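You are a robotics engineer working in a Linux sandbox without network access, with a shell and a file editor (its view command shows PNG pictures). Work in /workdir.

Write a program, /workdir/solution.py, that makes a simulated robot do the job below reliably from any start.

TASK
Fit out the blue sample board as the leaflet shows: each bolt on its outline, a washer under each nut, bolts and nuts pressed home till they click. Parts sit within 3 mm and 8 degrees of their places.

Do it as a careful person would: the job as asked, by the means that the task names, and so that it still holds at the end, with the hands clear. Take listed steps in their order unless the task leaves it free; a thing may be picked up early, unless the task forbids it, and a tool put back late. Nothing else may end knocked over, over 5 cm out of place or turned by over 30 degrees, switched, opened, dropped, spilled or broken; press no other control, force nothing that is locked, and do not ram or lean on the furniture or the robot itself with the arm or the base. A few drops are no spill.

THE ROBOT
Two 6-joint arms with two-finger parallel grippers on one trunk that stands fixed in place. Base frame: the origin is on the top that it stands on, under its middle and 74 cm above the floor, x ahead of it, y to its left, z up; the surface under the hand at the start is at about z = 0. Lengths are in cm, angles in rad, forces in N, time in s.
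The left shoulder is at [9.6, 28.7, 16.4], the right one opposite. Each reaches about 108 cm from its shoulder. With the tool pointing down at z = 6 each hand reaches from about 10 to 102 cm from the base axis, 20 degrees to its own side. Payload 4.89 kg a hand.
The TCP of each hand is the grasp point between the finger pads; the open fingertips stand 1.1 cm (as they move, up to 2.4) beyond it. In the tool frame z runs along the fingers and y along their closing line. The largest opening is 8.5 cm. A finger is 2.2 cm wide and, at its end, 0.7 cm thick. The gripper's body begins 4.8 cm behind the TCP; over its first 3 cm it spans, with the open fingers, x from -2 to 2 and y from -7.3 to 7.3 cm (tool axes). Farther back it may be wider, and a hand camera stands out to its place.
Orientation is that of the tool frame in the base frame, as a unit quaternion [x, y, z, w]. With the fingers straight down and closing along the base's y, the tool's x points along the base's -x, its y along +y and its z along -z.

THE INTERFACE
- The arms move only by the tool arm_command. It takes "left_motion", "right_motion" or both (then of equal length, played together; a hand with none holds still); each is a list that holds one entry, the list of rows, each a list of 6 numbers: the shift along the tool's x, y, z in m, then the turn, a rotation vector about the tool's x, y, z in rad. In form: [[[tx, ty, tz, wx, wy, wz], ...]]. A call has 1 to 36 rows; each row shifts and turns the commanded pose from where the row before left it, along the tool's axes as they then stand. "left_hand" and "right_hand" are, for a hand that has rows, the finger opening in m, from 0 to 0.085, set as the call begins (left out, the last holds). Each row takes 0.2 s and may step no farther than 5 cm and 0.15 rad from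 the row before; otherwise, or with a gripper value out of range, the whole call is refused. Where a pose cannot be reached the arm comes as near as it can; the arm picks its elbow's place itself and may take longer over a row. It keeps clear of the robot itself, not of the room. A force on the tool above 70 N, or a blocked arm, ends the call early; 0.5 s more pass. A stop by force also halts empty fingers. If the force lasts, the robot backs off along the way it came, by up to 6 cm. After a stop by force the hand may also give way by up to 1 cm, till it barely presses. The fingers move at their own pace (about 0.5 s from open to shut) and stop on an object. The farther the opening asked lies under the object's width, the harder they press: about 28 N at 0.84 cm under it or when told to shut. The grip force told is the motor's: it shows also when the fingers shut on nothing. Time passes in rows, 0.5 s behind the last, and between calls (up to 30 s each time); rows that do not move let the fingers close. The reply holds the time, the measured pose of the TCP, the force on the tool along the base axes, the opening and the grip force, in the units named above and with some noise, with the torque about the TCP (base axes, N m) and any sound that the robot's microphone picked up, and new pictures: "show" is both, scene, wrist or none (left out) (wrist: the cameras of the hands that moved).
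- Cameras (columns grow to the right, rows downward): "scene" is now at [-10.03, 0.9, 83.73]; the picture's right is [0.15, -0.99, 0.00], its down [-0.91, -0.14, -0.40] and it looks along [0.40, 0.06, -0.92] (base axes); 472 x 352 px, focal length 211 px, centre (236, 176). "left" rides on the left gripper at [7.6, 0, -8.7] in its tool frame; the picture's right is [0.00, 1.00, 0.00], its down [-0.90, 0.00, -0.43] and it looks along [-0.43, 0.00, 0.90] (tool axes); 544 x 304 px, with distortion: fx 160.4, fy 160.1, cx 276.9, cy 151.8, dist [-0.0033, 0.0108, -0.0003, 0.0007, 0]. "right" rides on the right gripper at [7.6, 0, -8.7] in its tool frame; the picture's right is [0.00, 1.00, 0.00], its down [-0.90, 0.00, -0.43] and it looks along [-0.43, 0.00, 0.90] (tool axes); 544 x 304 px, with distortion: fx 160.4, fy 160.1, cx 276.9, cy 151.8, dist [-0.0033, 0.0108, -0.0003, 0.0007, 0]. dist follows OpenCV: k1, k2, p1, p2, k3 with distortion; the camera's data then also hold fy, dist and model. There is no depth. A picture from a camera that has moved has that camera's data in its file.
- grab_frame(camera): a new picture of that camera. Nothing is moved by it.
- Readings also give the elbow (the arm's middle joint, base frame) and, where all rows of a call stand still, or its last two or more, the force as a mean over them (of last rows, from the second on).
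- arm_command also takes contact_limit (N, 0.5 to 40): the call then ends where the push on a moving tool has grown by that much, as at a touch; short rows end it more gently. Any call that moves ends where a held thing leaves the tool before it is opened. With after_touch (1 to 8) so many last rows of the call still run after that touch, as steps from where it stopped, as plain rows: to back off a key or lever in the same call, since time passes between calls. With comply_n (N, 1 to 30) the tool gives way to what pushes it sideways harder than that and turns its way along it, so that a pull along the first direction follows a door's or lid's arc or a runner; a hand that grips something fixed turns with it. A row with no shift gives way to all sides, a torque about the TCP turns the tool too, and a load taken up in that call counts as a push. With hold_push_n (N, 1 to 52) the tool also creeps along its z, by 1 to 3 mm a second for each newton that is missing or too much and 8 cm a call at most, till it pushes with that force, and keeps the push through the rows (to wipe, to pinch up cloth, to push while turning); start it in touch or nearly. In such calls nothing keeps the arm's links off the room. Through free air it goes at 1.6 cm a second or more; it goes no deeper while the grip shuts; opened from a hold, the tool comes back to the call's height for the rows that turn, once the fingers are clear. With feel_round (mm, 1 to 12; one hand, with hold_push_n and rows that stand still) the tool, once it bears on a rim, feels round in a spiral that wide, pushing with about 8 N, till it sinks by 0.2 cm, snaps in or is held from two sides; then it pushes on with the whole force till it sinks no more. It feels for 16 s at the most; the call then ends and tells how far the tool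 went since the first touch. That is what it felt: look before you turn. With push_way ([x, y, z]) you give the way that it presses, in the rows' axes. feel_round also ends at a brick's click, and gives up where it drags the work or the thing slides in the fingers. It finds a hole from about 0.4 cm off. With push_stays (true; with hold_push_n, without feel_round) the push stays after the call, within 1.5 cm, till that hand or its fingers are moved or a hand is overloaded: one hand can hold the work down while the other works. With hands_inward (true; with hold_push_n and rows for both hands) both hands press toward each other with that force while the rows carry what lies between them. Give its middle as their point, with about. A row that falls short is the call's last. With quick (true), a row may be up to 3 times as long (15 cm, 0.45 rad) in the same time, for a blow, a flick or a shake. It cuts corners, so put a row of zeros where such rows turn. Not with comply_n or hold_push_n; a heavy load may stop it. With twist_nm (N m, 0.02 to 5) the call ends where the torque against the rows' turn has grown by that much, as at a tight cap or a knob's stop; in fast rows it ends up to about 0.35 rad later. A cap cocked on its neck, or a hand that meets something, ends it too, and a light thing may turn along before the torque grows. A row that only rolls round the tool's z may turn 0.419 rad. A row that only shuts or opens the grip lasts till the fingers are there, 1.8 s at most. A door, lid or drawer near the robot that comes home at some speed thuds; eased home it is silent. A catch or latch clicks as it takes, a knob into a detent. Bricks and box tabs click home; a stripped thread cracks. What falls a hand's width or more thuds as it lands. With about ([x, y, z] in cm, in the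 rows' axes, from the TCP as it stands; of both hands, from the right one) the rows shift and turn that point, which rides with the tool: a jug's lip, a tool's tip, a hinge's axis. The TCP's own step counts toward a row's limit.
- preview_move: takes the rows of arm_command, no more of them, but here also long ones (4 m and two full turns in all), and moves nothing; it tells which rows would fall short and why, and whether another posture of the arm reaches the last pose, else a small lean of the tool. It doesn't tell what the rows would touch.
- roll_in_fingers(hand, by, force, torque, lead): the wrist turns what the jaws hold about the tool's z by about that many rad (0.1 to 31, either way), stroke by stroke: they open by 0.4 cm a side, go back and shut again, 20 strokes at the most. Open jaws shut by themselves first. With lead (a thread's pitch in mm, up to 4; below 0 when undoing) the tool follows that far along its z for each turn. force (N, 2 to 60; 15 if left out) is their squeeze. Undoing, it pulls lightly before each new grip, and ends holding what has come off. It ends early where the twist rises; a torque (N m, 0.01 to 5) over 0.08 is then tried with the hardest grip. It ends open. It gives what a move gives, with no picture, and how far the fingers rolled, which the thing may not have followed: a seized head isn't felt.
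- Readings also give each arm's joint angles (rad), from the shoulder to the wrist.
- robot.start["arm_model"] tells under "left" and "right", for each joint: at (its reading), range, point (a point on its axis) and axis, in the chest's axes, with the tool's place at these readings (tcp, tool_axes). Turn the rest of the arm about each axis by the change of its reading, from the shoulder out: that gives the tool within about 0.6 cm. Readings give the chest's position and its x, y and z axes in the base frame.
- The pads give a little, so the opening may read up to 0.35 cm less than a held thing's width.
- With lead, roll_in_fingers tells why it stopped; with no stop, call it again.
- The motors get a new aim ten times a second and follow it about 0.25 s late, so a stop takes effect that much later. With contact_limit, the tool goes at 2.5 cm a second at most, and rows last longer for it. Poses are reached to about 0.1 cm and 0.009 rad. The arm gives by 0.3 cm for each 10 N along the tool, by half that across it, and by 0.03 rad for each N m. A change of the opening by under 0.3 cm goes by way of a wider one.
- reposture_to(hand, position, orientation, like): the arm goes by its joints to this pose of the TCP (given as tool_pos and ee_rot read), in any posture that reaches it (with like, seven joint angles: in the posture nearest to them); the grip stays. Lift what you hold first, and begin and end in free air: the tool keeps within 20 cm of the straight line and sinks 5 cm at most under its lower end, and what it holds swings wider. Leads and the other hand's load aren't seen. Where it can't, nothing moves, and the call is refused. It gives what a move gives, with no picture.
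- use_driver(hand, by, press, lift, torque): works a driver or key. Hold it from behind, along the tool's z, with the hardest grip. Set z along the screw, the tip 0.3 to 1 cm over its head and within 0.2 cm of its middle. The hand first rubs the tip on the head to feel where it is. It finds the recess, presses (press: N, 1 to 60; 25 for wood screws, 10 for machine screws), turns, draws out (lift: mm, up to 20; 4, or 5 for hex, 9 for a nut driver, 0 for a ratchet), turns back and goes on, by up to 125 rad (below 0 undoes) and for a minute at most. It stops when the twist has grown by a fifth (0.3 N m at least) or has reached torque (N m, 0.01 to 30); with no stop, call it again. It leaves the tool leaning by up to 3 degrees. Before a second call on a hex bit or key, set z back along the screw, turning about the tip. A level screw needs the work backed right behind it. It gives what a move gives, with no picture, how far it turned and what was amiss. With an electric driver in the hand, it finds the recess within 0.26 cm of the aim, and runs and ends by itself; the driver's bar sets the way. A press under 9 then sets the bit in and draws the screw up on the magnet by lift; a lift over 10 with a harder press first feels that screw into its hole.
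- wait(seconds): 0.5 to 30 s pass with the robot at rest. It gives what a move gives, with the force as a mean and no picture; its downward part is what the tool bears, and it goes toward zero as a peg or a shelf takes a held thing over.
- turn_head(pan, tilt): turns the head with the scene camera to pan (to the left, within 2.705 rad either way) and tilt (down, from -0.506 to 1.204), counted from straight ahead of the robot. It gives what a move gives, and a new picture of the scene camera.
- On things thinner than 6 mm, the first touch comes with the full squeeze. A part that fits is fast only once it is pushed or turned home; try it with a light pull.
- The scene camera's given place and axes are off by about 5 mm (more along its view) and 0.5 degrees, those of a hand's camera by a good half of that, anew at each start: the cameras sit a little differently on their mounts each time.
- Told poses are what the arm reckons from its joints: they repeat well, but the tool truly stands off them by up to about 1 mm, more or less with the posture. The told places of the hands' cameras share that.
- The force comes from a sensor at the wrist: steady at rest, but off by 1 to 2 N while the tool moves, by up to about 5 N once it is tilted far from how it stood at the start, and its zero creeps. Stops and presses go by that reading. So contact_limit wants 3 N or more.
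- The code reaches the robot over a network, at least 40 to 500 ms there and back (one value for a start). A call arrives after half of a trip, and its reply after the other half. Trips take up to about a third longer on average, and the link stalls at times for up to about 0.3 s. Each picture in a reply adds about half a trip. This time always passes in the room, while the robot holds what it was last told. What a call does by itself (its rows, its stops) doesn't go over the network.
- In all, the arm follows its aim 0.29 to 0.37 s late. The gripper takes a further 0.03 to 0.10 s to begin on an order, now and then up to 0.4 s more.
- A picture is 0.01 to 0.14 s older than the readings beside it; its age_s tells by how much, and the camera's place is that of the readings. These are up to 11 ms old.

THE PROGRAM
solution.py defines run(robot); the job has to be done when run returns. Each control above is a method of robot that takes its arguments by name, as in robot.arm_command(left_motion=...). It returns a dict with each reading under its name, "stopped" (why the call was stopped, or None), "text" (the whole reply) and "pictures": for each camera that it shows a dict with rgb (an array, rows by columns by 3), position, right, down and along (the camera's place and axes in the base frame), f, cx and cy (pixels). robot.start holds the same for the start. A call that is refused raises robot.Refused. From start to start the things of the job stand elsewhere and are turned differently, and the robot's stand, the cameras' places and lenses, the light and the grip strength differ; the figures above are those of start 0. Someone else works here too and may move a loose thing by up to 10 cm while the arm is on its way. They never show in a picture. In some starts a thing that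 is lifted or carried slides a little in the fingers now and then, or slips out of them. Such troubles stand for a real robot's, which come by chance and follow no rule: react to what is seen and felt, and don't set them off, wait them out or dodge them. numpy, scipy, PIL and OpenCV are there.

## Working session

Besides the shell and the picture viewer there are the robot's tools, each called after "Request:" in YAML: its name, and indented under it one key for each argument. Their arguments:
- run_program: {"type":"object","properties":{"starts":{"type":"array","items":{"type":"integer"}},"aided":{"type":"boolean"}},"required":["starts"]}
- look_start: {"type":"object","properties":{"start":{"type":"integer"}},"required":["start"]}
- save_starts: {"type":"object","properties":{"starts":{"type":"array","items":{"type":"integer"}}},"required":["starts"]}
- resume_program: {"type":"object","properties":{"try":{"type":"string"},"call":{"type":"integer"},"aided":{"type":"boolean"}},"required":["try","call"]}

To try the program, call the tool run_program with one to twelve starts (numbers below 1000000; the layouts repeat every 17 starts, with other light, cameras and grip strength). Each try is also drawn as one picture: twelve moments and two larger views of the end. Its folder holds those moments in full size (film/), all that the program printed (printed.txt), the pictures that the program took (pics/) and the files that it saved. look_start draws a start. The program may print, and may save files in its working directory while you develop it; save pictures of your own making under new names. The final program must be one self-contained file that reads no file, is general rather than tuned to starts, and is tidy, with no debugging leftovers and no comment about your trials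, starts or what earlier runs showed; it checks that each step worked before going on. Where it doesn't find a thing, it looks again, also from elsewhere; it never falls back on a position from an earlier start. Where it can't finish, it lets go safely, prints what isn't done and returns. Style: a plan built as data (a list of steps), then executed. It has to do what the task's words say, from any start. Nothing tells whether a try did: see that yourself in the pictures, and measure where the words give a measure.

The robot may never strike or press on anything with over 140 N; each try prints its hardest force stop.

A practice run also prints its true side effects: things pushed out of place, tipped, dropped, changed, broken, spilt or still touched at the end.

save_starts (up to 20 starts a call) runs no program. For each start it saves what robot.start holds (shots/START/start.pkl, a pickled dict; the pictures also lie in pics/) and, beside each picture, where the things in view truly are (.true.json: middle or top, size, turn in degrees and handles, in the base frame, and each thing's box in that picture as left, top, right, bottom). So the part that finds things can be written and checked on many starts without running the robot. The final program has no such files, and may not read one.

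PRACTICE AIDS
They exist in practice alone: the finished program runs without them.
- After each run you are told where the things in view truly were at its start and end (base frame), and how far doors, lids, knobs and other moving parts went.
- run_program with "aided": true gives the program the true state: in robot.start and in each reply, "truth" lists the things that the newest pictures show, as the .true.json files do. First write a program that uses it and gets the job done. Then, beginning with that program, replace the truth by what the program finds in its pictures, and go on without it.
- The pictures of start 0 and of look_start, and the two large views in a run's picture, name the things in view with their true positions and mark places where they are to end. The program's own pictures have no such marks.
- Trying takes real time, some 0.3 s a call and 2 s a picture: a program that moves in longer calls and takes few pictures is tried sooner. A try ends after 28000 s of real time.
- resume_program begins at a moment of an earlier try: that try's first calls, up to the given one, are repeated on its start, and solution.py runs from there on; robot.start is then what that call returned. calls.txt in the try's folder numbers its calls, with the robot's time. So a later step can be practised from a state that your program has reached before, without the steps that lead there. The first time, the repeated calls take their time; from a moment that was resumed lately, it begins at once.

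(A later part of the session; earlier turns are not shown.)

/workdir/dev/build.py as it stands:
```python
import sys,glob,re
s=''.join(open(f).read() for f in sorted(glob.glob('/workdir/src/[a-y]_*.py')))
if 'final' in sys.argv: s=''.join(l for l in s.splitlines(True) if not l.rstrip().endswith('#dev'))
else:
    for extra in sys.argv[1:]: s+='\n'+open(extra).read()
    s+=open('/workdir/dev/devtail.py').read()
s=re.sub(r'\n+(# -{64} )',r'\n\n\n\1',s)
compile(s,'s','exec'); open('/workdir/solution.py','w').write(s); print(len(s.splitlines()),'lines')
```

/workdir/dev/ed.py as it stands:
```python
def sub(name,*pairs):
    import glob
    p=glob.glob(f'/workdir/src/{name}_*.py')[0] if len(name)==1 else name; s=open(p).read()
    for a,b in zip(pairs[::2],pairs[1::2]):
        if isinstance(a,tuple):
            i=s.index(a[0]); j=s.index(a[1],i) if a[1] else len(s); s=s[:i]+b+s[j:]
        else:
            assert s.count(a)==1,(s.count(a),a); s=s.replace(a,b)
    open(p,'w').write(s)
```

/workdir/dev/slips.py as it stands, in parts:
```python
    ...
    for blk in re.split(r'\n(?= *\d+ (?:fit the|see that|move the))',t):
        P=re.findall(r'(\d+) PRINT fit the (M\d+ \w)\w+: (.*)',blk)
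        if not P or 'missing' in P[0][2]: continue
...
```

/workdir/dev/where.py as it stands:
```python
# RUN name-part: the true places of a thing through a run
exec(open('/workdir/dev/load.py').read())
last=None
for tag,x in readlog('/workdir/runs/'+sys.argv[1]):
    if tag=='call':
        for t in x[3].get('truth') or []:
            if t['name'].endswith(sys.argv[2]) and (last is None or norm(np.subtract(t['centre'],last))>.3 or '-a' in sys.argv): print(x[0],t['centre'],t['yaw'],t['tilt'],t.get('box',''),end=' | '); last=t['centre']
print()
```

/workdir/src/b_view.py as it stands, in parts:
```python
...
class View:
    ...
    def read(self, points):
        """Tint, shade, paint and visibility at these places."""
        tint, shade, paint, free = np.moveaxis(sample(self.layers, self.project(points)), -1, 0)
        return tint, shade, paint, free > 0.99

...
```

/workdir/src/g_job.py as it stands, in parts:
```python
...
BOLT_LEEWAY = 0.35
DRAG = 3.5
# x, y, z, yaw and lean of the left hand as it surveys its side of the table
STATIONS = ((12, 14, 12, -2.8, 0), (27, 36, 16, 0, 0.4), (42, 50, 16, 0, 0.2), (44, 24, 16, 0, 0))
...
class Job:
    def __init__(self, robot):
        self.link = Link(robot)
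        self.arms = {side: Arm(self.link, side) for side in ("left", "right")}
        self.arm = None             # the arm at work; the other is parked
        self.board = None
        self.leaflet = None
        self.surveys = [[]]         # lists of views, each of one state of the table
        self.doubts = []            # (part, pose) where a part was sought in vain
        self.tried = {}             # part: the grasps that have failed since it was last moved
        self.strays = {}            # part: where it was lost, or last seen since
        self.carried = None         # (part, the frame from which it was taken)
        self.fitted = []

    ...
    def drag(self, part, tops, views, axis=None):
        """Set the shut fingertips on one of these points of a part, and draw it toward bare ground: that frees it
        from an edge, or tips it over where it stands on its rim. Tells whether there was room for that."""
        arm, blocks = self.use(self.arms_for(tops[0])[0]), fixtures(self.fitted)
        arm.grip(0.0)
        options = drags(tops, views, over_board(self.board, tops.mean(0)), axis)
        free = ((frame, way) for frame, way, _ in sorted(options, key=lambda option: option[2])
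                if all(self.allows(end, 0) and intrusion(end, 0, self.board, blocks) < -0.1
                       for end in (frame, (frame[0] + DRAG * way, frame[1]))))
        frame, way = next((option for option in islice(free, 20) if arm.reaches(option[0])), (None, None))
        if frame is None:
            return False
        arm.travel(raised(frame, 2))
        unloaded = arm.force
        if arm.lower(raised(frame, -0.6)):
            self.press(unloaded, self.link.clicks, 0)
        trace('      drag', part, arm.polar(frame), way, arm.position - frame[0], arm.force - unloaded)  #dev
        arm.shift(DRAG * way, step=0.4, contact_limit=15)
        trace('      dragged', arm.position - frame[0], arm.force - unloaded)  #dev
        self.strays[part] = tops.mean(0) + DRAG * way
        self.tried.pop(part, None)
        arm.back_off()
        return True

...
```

Request:
run_program:
  starts: [3,12,14,8]
  aided: true

```text
start 3: the program ran to its end; ended at 2222 s after 920 calls; force stops 0; side effects: none; picture: runs/022_start3/film.png
truly, at the start (base frame, cm): blue sample board middle [33.5, 3.0, 2.7], turned -90.0 degrees; size ten washer middle [37.9, -36.3, 2.7], turned -79.0 degrees; size twelve washer middle [36.0, -26.9, 2.7], turned -79.0 degrees; size sixteen washer middle [38.8, -41.0, 2.8], turned -79.0 degrees; size twenty washer middle [35.1, -22.1, 2.8], turned -79.0 degrees; size twenty-four washer middle [37.0, -31.6, 2.8], turned -79.0 degrees; size ten nut middle [46.9, -22.6, 0.4], turned 129.0 degrees; size ten bolt middle [35.5, 40.1, 2.3], turned -90.0 degrees; size twelve bolt middle [29.9, 21.7, 0.8], turned -96.0 degrees; size sixteen nut middle [56.4, -23.9, 0.7], turned 65.0 degrees; size sixteen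 bolt middle [41.1, 46.9, 1.0], turned 180.0 degrees; size twenty nut middle [15.2, -3.5, 0.8], turned -127.0 degrees; size twenty bolt middle [46.3, 30.7, 1.3], turned -88.0 degrees; size twenty-four nut middle [17.0, -18.7, 1.0], turned -112.0 degrees; leaflet middle [61.4, 3.0, 13.3], turned -90.0 degrees; washer board middle [37.0, -31.6, 1.6], turned -79.0 degrees
truly, at the end (base frame, cm): blue sample board middle [33.5, 3.0, 2.7], turned -90.0 degrees; size ten washer middle [28.5, 9.5, 3.4], turned -47.0 degrees; size twelve washer middle [30.7, -29.0, 2.7], turned -106.0 degrees; size sixteen washer middle [26.9, -42.9, 2.8], turned -105.0 degrees; size twenty washer middle [32.0, -24.4, 2.8], turned -106.0 degrees; size twenty-four washer middle [29.4, -33.6, 2.8], turned -106.0 degrees; size ten nut middle [46.9, -22.6, 0.4], turned 129.0 degrees; size ten bolt middle [35.5, 40.1, 2.3], turned -90.0 degrees; size twelve nut middle [19.4, -7.6, 0.5], turned 74.0 degrees; size twelve bolt middle [29.9, 21.7, 0.8], turned -96.0 degrees; size sixteen nut middle [28.5, 3.3, 3.2], turned -30.0 degrees; size sixteen bolt middle [41.1, 46.9, 1.0], turned 180.0 degrees; size twenty nut middle [28.5, -2.9, 3.3], turned 150.0 degrees; size twenty bolt middle [46.3, 30.7, 1.3], turned -88.0 degrees; size twenty-four nut middle [28.5, -9.1, 3.6], turned 90.0 degrees; size twenty-four bolt middle [27.1, 44.0, 1.7], turned 171.0 degrees

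start 12: the program ran to its end; ended at 1847 s after 808 calls; force stops 0; side effects: none; picture: runs/022_start12/film.png
truly, at the start (base frame, cm): blue sample board middle [20.1, 7.7, 2.7], turned -90.0 degrees; size ten washer middle [39.0, -23.3, 2.7], turned -89.0 degrees; size twelve washer middle [38.8, -13.7, 2.7], turned -89.0 degrees; size sixteen washer middle [39.1, -28.1, 2.8], turned -89.0 degrees; size twenty washer middle [38.7, -8.9, 2.8], turned -89.0 degrees; size twenty-four washer middle [38.9, -18.5, 2.8], turned -89.0 degrees; size ten bolt middle [33.6, 48.6, 2.3], turned -81.0 degrees; size twelve bolt middle [42.1, 44.6, 0.8], turned -73.0 degrees; size sixteen nut middle [55.1, -29.0, 0.7], turned 26.0 degrees; size twenty nut middle [42.6, -43.4, 0.8], turned -146.0 degrees; size twenty bolt middle [35.9, 33.8, 3.1], turned -81.0 degrees; size twenty-four nut middle [22.6, -18.4, 1.0], turned -142.0 degrees; size twenty-four bolt middle [21.9, 40.7, 1.7], turned -16.0 degrees; leaflet middle [54.7, -1.4, 13.3], turned -94.0 degrees; washer board middle [38.9, -18.5, 1.6], turned -89.0 degrees; bolt rest middle [34.4, 43.4, 2.2], turned -81.0 degrees
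truly, at the end (base frame, cm): blue sample board middle [20.1, 7.7, 2.7], turned -90.0 degrees; size ten washer middle [39.0, -23.3, 2.7], turned -89.0 degrees; size twelve washer middle [38.8, -13.7, 2.7], turned -89.0 degrees; size sixteen washer middle [39.1, -28.1, 2.8], turned -89.0 degrees; size twenty washer middle [38.7, -8.9, 2.8], turned -89.0 degrees; size twenty-four washer middle [38.9, -18.5, 2.8], turned -89.0 degrees; size ten nut middle [15.1, 20.4, 2.9], turned -89.0 degrees; size ten bolt middle [33.6, 48.6, 2.3], turned -81.0 degrees; size twelve nut middle [3.1, -8.5, 0.5], turned -122.0 degrees; size twelve bolt middle [42.1, 44.6, 0.8], turned -73.0 degrees; size sixteen nut middle [15.2, 8.0, 3.2], turned -29.0 degrees; size sixteen bolt middle [20.2, 51.4, 1.0], turned 82.0 degrees; size twenty nut middle [15.2, 1.7, 3.3], turned -90.0 degrees; size twenty bolt middle [35.9, 33.8, 3.1], turned -81.0 degrees; size twenty-four nut middle [15.2, -4.5, 3.6], turned 150.0 degrees; size twenty-four bolt middle [21.9, 40.7, 1.7], turned -16.0 degrees

start 14: the program ran to its end; ended at 2076 s after 953 calls; force stops 0; side effects: none; picture: runs/022_start14/film.png
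truly, at the start (base frame, cm): blue sample board middle [28.3, -1.3, 2.7], turned -92.0 degrees; size twenty-four washer middle [35.2, -35.0, 2.8], turned -88.0 degrees; size ten bolt middle [31.6, 34.8, 2.3], turned -89.0 degrees; size twelve nut middle [42.3, -14.5, 0.5], turned -158.0 degrees; size twelve bolt middle [16.4, 25.1, 0.8], turned 127.0 degrees; size sixteen bolt middle [41.9, 33.9, 1.0], turned -49.0 degrees; size twenty nut middle [21.5, -25.0, 0.8], turned 170.0 degrees; size twenty bolt middle [11.9, 0.9, 1.3], turned 28.0 degrees; size twenty-four bolt middle [22.0, 45.4, 1.7], turned 26.0 degrees; leaflet middle [56.4, -2.0, 13.3], turned -90.0 degrees; washer board middle [35.2, -35.0, 1.6], turned -88.0 degrees; bolt rest middle [31.8, 29.6, 2.2], turned -89.0 degrees
truly, at the end (base frame, cm): blue sample board middle [26.7, -3.8, 2.7], turned -92.0 degrees; size twelve washer middle [35.1, -30.2, 2.7], turned -88.0 degrees; size twenty washer middle [34.9, -25.4, 2.8], turned -88.0 degrees; size twenty-four washer middle [35.2, -35.0, 2.8], turned -88.0 degrees; size ten nut middle [22.2, 9.1, 2.9], turned 27.0 degrees; size ten bolt middle [31.6, 34.8, 2.3], turned -89.0 degrees; size twelve nut middle [21.9, 2.8, 3.0], turned 27.0 degrees; size twelve bolt middle [16.4, 25.1, 0.8], turned 127.0 degrees; size sixteen nut middle [21.7, -3.4, 3.2], turned 28.0 degrees; size sixteen bolt middle [41.9, 33.9, 1.0], turned -49.0 degrees; size twenty nut middle [21.5, -9.6, 3.3], turned -152.0 degrees; size twenty bolt middle [11.9, 0.9, 1.3], turned 28.0 degrees; size twenty-four nut middle [21.2, -15.8, 3.6], turned 148.0 degrees; size twenty-four bolt middle [22.0, 45.4, 1.7], turned 26.0 degrees; leaflet middle [56.4, -2.0, 13.3], turned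 -90.0 degrees; washer board middle [35.2, -35.0, 1.6], turned -88.0 degrees

start 8: the program ran to its end; ended at 1468 s after 633 calls; force stops 0; side effects: none; picture: runs/022_start8/film.png
truly, at the start (base frame, cm): blue sample board middle [31.9, 2.5, 2.7], turned -91.0 degrees; size twenty washer middle [35.5, -21.3, 2.8], turned -83.0 degrees; size twenty-four washer middle [36.8, -30.8, 2.8], turned -83.0 degrees; size ten bolt middle [34.0, 39.9, 2.3], turned -92.0 degrees; size twelve bolt middle [45.6, 18.1, 0.8], turned 7.0 degrees; size sixteen bolt middle [45.1, 48.6, 1.0], turned -62.0 degrees; size twenty nut middle [57.6, -29.6, 0.8], turned -134.0 degrees; size twenty bolt middle [24.5, 35.2, 1.3], turned 14.0 degrees; size twenty-four nut middle [19.0, -36.9, 1.0], turned -106.0 degrees; size twenty-four bolt middle [47.2, 36.0, 1.7], turned -52.0 degrees; leaflet middle [59.9, -1.2, 13.3], turned -92.0 degrees; washer board middle [36.8, -30.8, 1.6], turned -83.0 degrees; bolt rest middle [33.8, 34.7, 2.2], turned -92.0 degrees
truly, at the end (base frame, cm): blue sample board middle [31.9, 2.5, 2.7], turned -91.0 degrees; size ten washer middle [27.0, 9.1, 3.4], turned -175.0 degrees; size twelve washer middle [27.4, -23.0, 2.7], turned -130.0 degrees; size sixteen washer middle [18.1, -33.9, 2.8], turned -130.0 degrees; size twenty washer middle [30.5, -19.3, 2.8], turned -130.0 degrees; size twenty-four washer middle [24.3, -26.6, 2.8], turned -130.0 degrees; size ten nut middle [27.1, 15.3, 2.9], turned 29.0 degrees; size ten bolt middle [34.0, 39.9, 2.3], turned -92.0 degrees; size twelve nut middle [13.9, -32.9, 0.5], turned 140.0 degrees; size twelve bolt middle [45.6, 18.1, 0.8], turned 7.0 degrees; size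 sixteen nut middle [26.9, 2.9, 3.2], turned 149.0 degrees; size sixteen bolt middle [45.1, 48.6, 1.0], turned -62.0 degrees; size twenty nut middle [26.8, -3.3, 3.3], turned 148.0 degrees; size twenty bolt middle [24.5, 35.2, 1.3], turned 14.0 degrees; size twenty-four nut middle [26.7, -9.5, 3.6], turned -151.0 degrees; size twenty-four bolt middle [47.2, 36.0, 1.7], turned -52.0 degrees
```

```bash
cd /workdir && for r in 3 12 14 8; do echo == $r; grep -E "PRINT|upright|dragged| drag " runs/022_start$r/out.txt | sed 's/  */ /g; s/\[ /[/g; s/TRUE //; s/PRINT fit the//' | grep -v dragged | cut -c1-100; python3 dev/where.py 022_start$r 'twenty-four washer' | cut -c1-300; done
```

```text
== 3
 90  M24 nut: STOOD
 105 upright 0.87 [18.24 -27.98 3.24] err [0.04 0.02 1.44] yaw 6 tilt 90
 111 drag M24 nut [-1.2 70.15 5.62 1. 0. 0. ] [0.98 -0.19 -0. ] [-0.05 0.02 0.41] [-0.5 0.3 2.4]
 171  M20 nut: it isn't where it was seen
 220  M16 nut: it isn't under the hand
 250  M16 nut: it isn't under the hand
 273 drag M16 nut [0.08 50.79 3.68 -0.08 0. 0. ] [-1. 0. -0.] [0.01 0.04 -0.02] [-1.2 0.2 1.9]
 336 drag M12 nut [-0.23 32.41 3.38 0.23 0. 0. ] [1. 0. -0.] [0.03 -0.01 0.48] [-1. 0.7 3.5]
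 364 drag M12 nut [-0.23 32.53 5.12 -2.39 0. 0. ] [-0.87 -0.5 -0. ] [0.03 -0.03 0.26] [-0.5 0.1 2.9]
 392 drag M12 nut [-0.3 29.41 5.12 -2.84 0. 0. ] [-1. 0. -0.] [-0.01 -0.03 0.21] [-1.1 0.7 3.2]
 420 drag M12 nut [-0.35 24.84 5.13 -2.79 0. 0. ] [-1. 0. -0.] [0.02 0.01 0.25] [-0.7 -0.4 2.8]
 449 drag M12 nut [-0.36 23.99 5.14 -2.79 0. 0. ] [-1. 0. -0.] [0.02 -0.01 0.22] [-1.8 0.8 5.9]
 477 drag M12 nut [-0.39 21.95 5.14 0.39 0. 0. ] [1. 0. -0.] [0.11 0. 0.23] [-0.7 0.2 3.1]
 505 drag M12 nut [-0.36 22.35 5.13 -2.78 0. 0. ] [-1. 0. -0.] [0.01 0.05 0.06] [-0.5 0. 2.7]
 534 drag M12 nut [-0.41 21.01 5.15 -2.73 0. 0. ] [-1. 0. -0.] [0.03 -0.02 0.24] [-0.7 -0.1 3.7]
 552  M12 nut: neither hand has room to take it
 586  M12 nut: the fingers closed to 2.0 cm
 645 drag M10 nut [0.34 29.22 3.18 2.8 0. 0. ] [-1. 0. -0.] [0.05 -0.07 0.23] [-0.7 -0.1 2.6]
 672 drag M10 nut [-1.04 63.46 3.18 -2.62 0. 0. ] [-0.87 0.5 -0. ] [0.01 0.03 0.29] [-0.1 0.7 2.3]
 698 drag M10 nut [0.43 26.67 3.18 2.18 0. 0. ] [-0.87 0.5 -0. ] [-0.02 -0.03 0.23] [-0.6 -0.2 2.5]
 724 drag M10 nut [-1.08 59.94 3.18 -2.58 0. 0. ] [-0.87 0.5 -0. ] [-0.02 -0. 0.28] [0.1 -0.1 2.6]
 750 drag M10 nut [0.6 26.45 3.18 1.5 0. 0. ] [-0.5 0.87 -0. ] [-0.01 0.01 0.25] [-1.2 -0.2 2.5]
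 776 drag M10 nut [-1.1 56.69 3.18 2.67 0. 0. ] [0. 1. -0.] [0.03 -0.04 0.29] [-0.1 0.3 2.6]
 802 drag M10 nut [0.72 30.26 3.18 0.85 0. 0. ] [0. 1. -0.] [-0.05 -0.02 0.22] [-0.5 -0.5 3.3]
 828 drag M10 nut [-1.06 52.57 3.18 2.63 0. 0. ] [0. 1. -0.] [-0. -0.01 0.28] [-0.2 0.5 3. ]
 844  M10 nut: neither hand has room to take it
 878  M10 nut: the fingers closed to 1.93 cm
 912  M10 nut: the fingers closed to 1.93 cm
 920 PRINT Not done: fit the M10 nut
1 [37.0, -31.6, 2.8] -79.0 0  | 337 [38.7, -31.7, 2.8] -75.0 0  | 365 [36.5, -33.2, 2.8] -81.0 0  | 393 [34.5, -33.2, 2.8] -88.0 0  | 421 [33.9, -33.3, 2.8] -90.0 0  | 450 [31.3, -33.3, 2.8] -98.0 0  | 478 [32.2, -33.3, 2.8] -95.0 0  | 506 [30.8, -33.5, 2.8] -101.0 0  | 535 [29.4, -33.6, 2.8] -106.0
== 12
 78  M24 nut: the left arm was stopped
 169  M20 nut: STOOD
 184 upright 0.88 [36.45 21.44 2.7 ] err [-0.15 -0.16 1.2 ] yaw -3 tilt 90
 190 drag M20 nut [0.92 68.56 5.08 -1.93 0. 0. ] [0.53 -0.85 -0. ] [0.01 -0.04 0.29] [-0.3 -0.2 2.6]
 251  M16 nut: it isn't under the hand
 283  M16 nut: it isn't where it was seen
 340 drag M12 nut [-1.32 48.87 3.38 -1.3 0. 0. ] [-0.87 -0.5 -0. ] [-0.05 -0.03 0.03] [-1.4 0.4 2.8]
 366 drag M12 nut [1.19 30.25 3.38 1.95 0. 0. ] [-1. 0. -0.] [0.03 -0.02 0.02] [-0.1 -0.7 2.7]
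 407  M12 nut: neither hand has room to take it
 422 upright 0.92 [-5.45 -3.77 1.71] err [-8.55 4.73 1.21] yaw -28 tilt 0
 458  M12 nut: it isn't under the hand
 493  M12 nut: the fingers closed to 2.0 cm
 511 drag M10 nut [-1.21 60.75 3.18 1.21 0. 0. ] [1. 0. -0.] [0.03 -0.03 0.04] [-0.2 0.8 2.9]
 539 drag M10 nut [-1.17 60.98 3.18 1.17 0. 0. ] [1. 0. -0.] [0.05 -0.05 0.01] [0. 0.3 3.6]
 567 drag M10 nut [-1.13 61.67 3.18 1.13 0. 0. ] [1. 0. -0.] [0.02 -0.04 0.02] [-0.7 1. 2.4]
 595 drag M10 nut [-1.09 62.53 3.18 1.09 0. 0. ] [1. 0. -0.] [-0.04 0.03 0.01] [0.3 0. 3.6]
 623 drag M10 nut [-1.06 63.42 3.18 1.06 0. 0. ] [1. 0. -0.] [0.05 -0.02 0.02] [0.3 0.7 2.4]
 651 drag M10 nut [-1.02 64.41 3.18 1.02 0. 0. ] [1. 0. -0.] [-0.02 -0.01 0.03] [-0.2 0.6 3.2]
 679 drag M10 nut [-1. 65.51 3.18 2.57 0. 0. ] [0. 1. -0.] [0.08 -0.07 0.03] [-0.1 0.5 2.5]
 705 drag M10 nut [-0.85 63.42 9.48 -2.29 0. 0. ] [-1. 0. -0.] [-0.07 0.02 -0.63] [-0.5 0.1 0.4]
 720  M10 nut: neither hand has room to take it
 763  M10 nut: the right arm was stopped
 800  M10 nut: the fingers closed to 1.88 cm
 808 PRINT Not done: fit the M12 nut
 808 PRINT Not done: fit the M10 nut
1 [38.9, -18.5, 2.8] -89.0 0  | 
== 14
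 88  M24 nut: STOOD
 103 upright 0.90 [40.93 6.32 3.24] err [-0.07 0.02 1.44] yaw -0 tilt 90
 109 drag M24 nut [-0.5 47.79 5.62 1.62 0. 0. ] [0.44 0.9 -0. ] [0.06 -0.1 0.4 ] [-1.2 0.1 2.8]
 187  M20 nut: STOOD
 202 upright 0.89 [21.79 -30.12 2.7 ] err [-0.11 -0.02 1.2 ] yaw -9 tilt 90
 208 drag M20 nut [-1.18 73.52 5.08 -0.66 0. 0. ] [-0.26 -0.96 -0. ] [-0.05 0. 0.35] [0. 1.2 2.1]
 305  M16 nut: STOOD
 320 upright 0.88 [21.12 21.57 2.16] err [0.02 -0.03 0.96] yaw -13 tilt 90
 326 drag M16 nut [1.14 63.52 4.54 2.22 0. 0. ] [-0.97 -0.22 -0. ] [0. 0.04 0.23] [-0.1 -0.3 2.6]
 383 drag M12 nut [-0.79 66.37 3.38 2.36 0. 0. ] [0. 1. -0.] [0.07 0.01 0.09] [0.1 -0.1 2.4]
 409 drag M12 nut [0.39 45.6 3.38 1.18 0. 0. ] [0. 1. -0.] [-0.02 0.06 0.03] [-0.8 -0.4 2.8]
 435 drag M12 nut [-0.73 62.03 3.38 2.3 0. 0. ] [0. 1. -0.] [0.04 0.05 0.09] [-0.2 0.1 2.6]
 462 drag M12 nut [0.48 49.06 3.38 1.09 0. 0. ] [0. 1. -0.] [0.04 0.07 0.03] [-1.5 -0.6 4.8]
 489 drag M12 nut [-0.67 57.21 3.38 2.24 0. 0. ] [0. 1. -0.] [-0.02 -0.02 0.09] [-1. 1.2 4.4]
 515 drag M12 nut [0.6 53.91 3.38 0.97 0. 0. ] [0. 1. -0.] [-0. -0. 0.04] [-0.4 -0.4 2.3]
 530 upright 0.86 [42.73 0.72 1.71] err [-0.07 -0.08 0.71] yaw -30 tilt 90
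 536 drag M12 nut [0.64 55.45 4.09 1.04 0. 0. ] [-0.11 0.99 -0. ] [-0.01 -0.05 0.21] [0.3 1.5 2.2]
 562 drag M12 nut [-0.58 53.46 3.38 2.15 0. 0. ] [0. 1. -0.] [0.04 0.1 0.09] [0.2 -0.3 2.4]
 588 drag M12 nut [0.66 58.03 3.38 0.91 0. 0. ] [0. 1. -0.] [0.02 -0.02 0.02] [-0.2 -0.6 2.4]
 603  M12 nut: neither hand has room to take it
 667 drag M10 nut [-0.89 27.15 3.18 0.89 0. 0. ] [1. 0. -0.] [-0.04 -0.03 0.03] [-1.1 0.9 5.8]
 696 drag M10 nut [-0.82 30.23 3.18 0.82 0. 0. ] [1. 0. -0.] [0.05 0. 0.04] [-0.9 1.1 5.8]
 724 drag M10 nut [-0.75 33.53 3.18 0.75 0. 0. ] [1. 0. -0.] [0.03 0.01 0.03] [0. 0.2 3. ]
 752 drag M10 nut [-0.73 33.71 3.18 0.73 0. 0. ] [1. 0. -0.] [0.06 -0.05 0.04] [-0.4 0. 3.5]
 780 drag M10 nut [-0.72 35.45 3.18 0.72 0. 0. ] [1. 0. -0.] [0.01 -0.04 0.04] [-0.4 0.6 2.9]
 808 drag M10 nut [-0.67 37.35 3.18 0.67 0. 0. ] [1. 0. -0.] [0. 0.01 0.03] [-0.6 0.2 3. ]
 836 drag M10 nut [-0.66 39.03 3.18 0.66 0. 0. ] [1. 0. -0.] [0.02 0.03 0.05] [-0.5 0.3 2.7]
 851 upright 0.83 [46.9 -55.12 1.53] err [0. 0.08 0.63] yaw 1 tilt 90
 857 drag M10 nut [-0.61 41.87 3.91 0.51 0. 0. ] [0.99 -0.11 -0. ] [-0.05 -0.04 0.18] [0. 0.5 3.3]
 885 drag M10 nut [-0.63 41.43 3.18 0.63 0. 0. ] [1. 0. -0.] [0.02 -0.04 0.02] [-0.4 0.3 3.3]
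 900  M10 nut: neither hand has room to take it
 953 PRINT The board is fitted out.
1 [35.2, -35.0, 2.8] -88.0 0  | 
== 8
 87  M24 nut: STOOD
 102 upright 0.87 [18.42 -26. 3.24] err [0.02 0.1 1.44] yaw 18 tilt 90
 108 drag M24 nut [-1.18 68.24 5.62 0.96 0. 0. ] [0.97 -0.23 -0. ] [-0.07 -0.05 0.36] [-0.4 0.4 2.5]
 184  M20 nut: it isn't where it was seen
 249  M16 nut: it isn't where it was seen
 303 drag M12 nut [-0.22 32.39 3.38 0.22 0. 0. ] [1. 0. -0.] [0.05 -0.01 0.48] [-0.6 0.5 3.8]
 331 drag M12 nut [-0.22 31.23 5.45 -2.92 0. 0. ] [-1. 0. -0.] [-0. -0.1 -0.08] [-0.1 0.2 3.7]
 359 drag M12 nut [-0.24 28.8 5.08 -2.9 0. 0. ] [-1. 0. -0.] [-0.02 -0.01 0.28] [-1. 0.6 2.8]
 387 drag M12 nut [-0.27 26.19 5.11 -2.87 0. 0. ] [-1. 0. -0.] [-0.1 -0. 0.24] [-0.7 0.9 2.8]
 418 drag M12 nut [-1.16 83.5 3.38 -2.5 0. 0. ] [-0.87 0.5 -0. ] [-0.04 -0.07 0.53] [-0.6 0.9 3.4]
 446 drag M12 nut [-1.11 78.84 5.45 -2.56 0. 0. ] [-0.87 0.5 -0. ] [-0.04 -0.05 -0.05] [0. 1. 2.6]
 474 drag M12 nut [-1.13 76.57 5.12 -2.54 0. 0. ] [-0.87 0.5 -0. ] [0.01 0.03 0.28] [0.2 -0.1 3. ]
 502 drag M12 nut [-1.16 75.37 5.12 -2.5 0. 0. ] [-0.87 0.5 -0. ] [0.03 -0. 0.29] [0.3 0.4 2.2]
 517  M12 nut: neither hand has room to take it
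 594  M10 nut: neither hand has room to take it
 633 PRINT The board is fitted out.
1 [36.8, -30.8, 2.8] -83.0 0  | 304 [37.8, -30.9, 2.8] -80.0 0  | 332 [36.0, -31.0, 2.8] -86.0 0  | 360 [34.2, -31.0, 2.8] -92.0 0  | 388 [31.9, -31.0, 2.8] -100.0 0  | 419 [30.1, -29.9, 2.8] -108.0 0  | 447 [28.0, -28.7, 2.8] -115.0 0  | 475 [26.2, -27.7, 2.8] -123.0 0  | 503 [24.3, -26.7, 2.8] -13
```

```bash
cd /workdir && python3 - <<'E'
exec(open('dev/ed.py').read())
sub('g','DRAG = 3.5\n','DRAG, MOST_DRAGS = 3.5, 4\n',
'''        self.carried = None         #''','''        self.dragged = []           # a part for each time that it was dragged
        self.carried = None         #''',
'''Tells whether there was room for that."""
''','''Tells whether that could be done."""
        if self.dragged.count(part) >= MOST_DRAGS:
            return False
''',
'''        self.tried.pop(part, None)
''','''        self.dragged.append(part)
        self.tried.pop(part, None)
''')
E
python3 dev/build.py; rm -f runs/00*/log.pkl runs/01[0-3]*/log.pkl
```

```text
1641 lines
```

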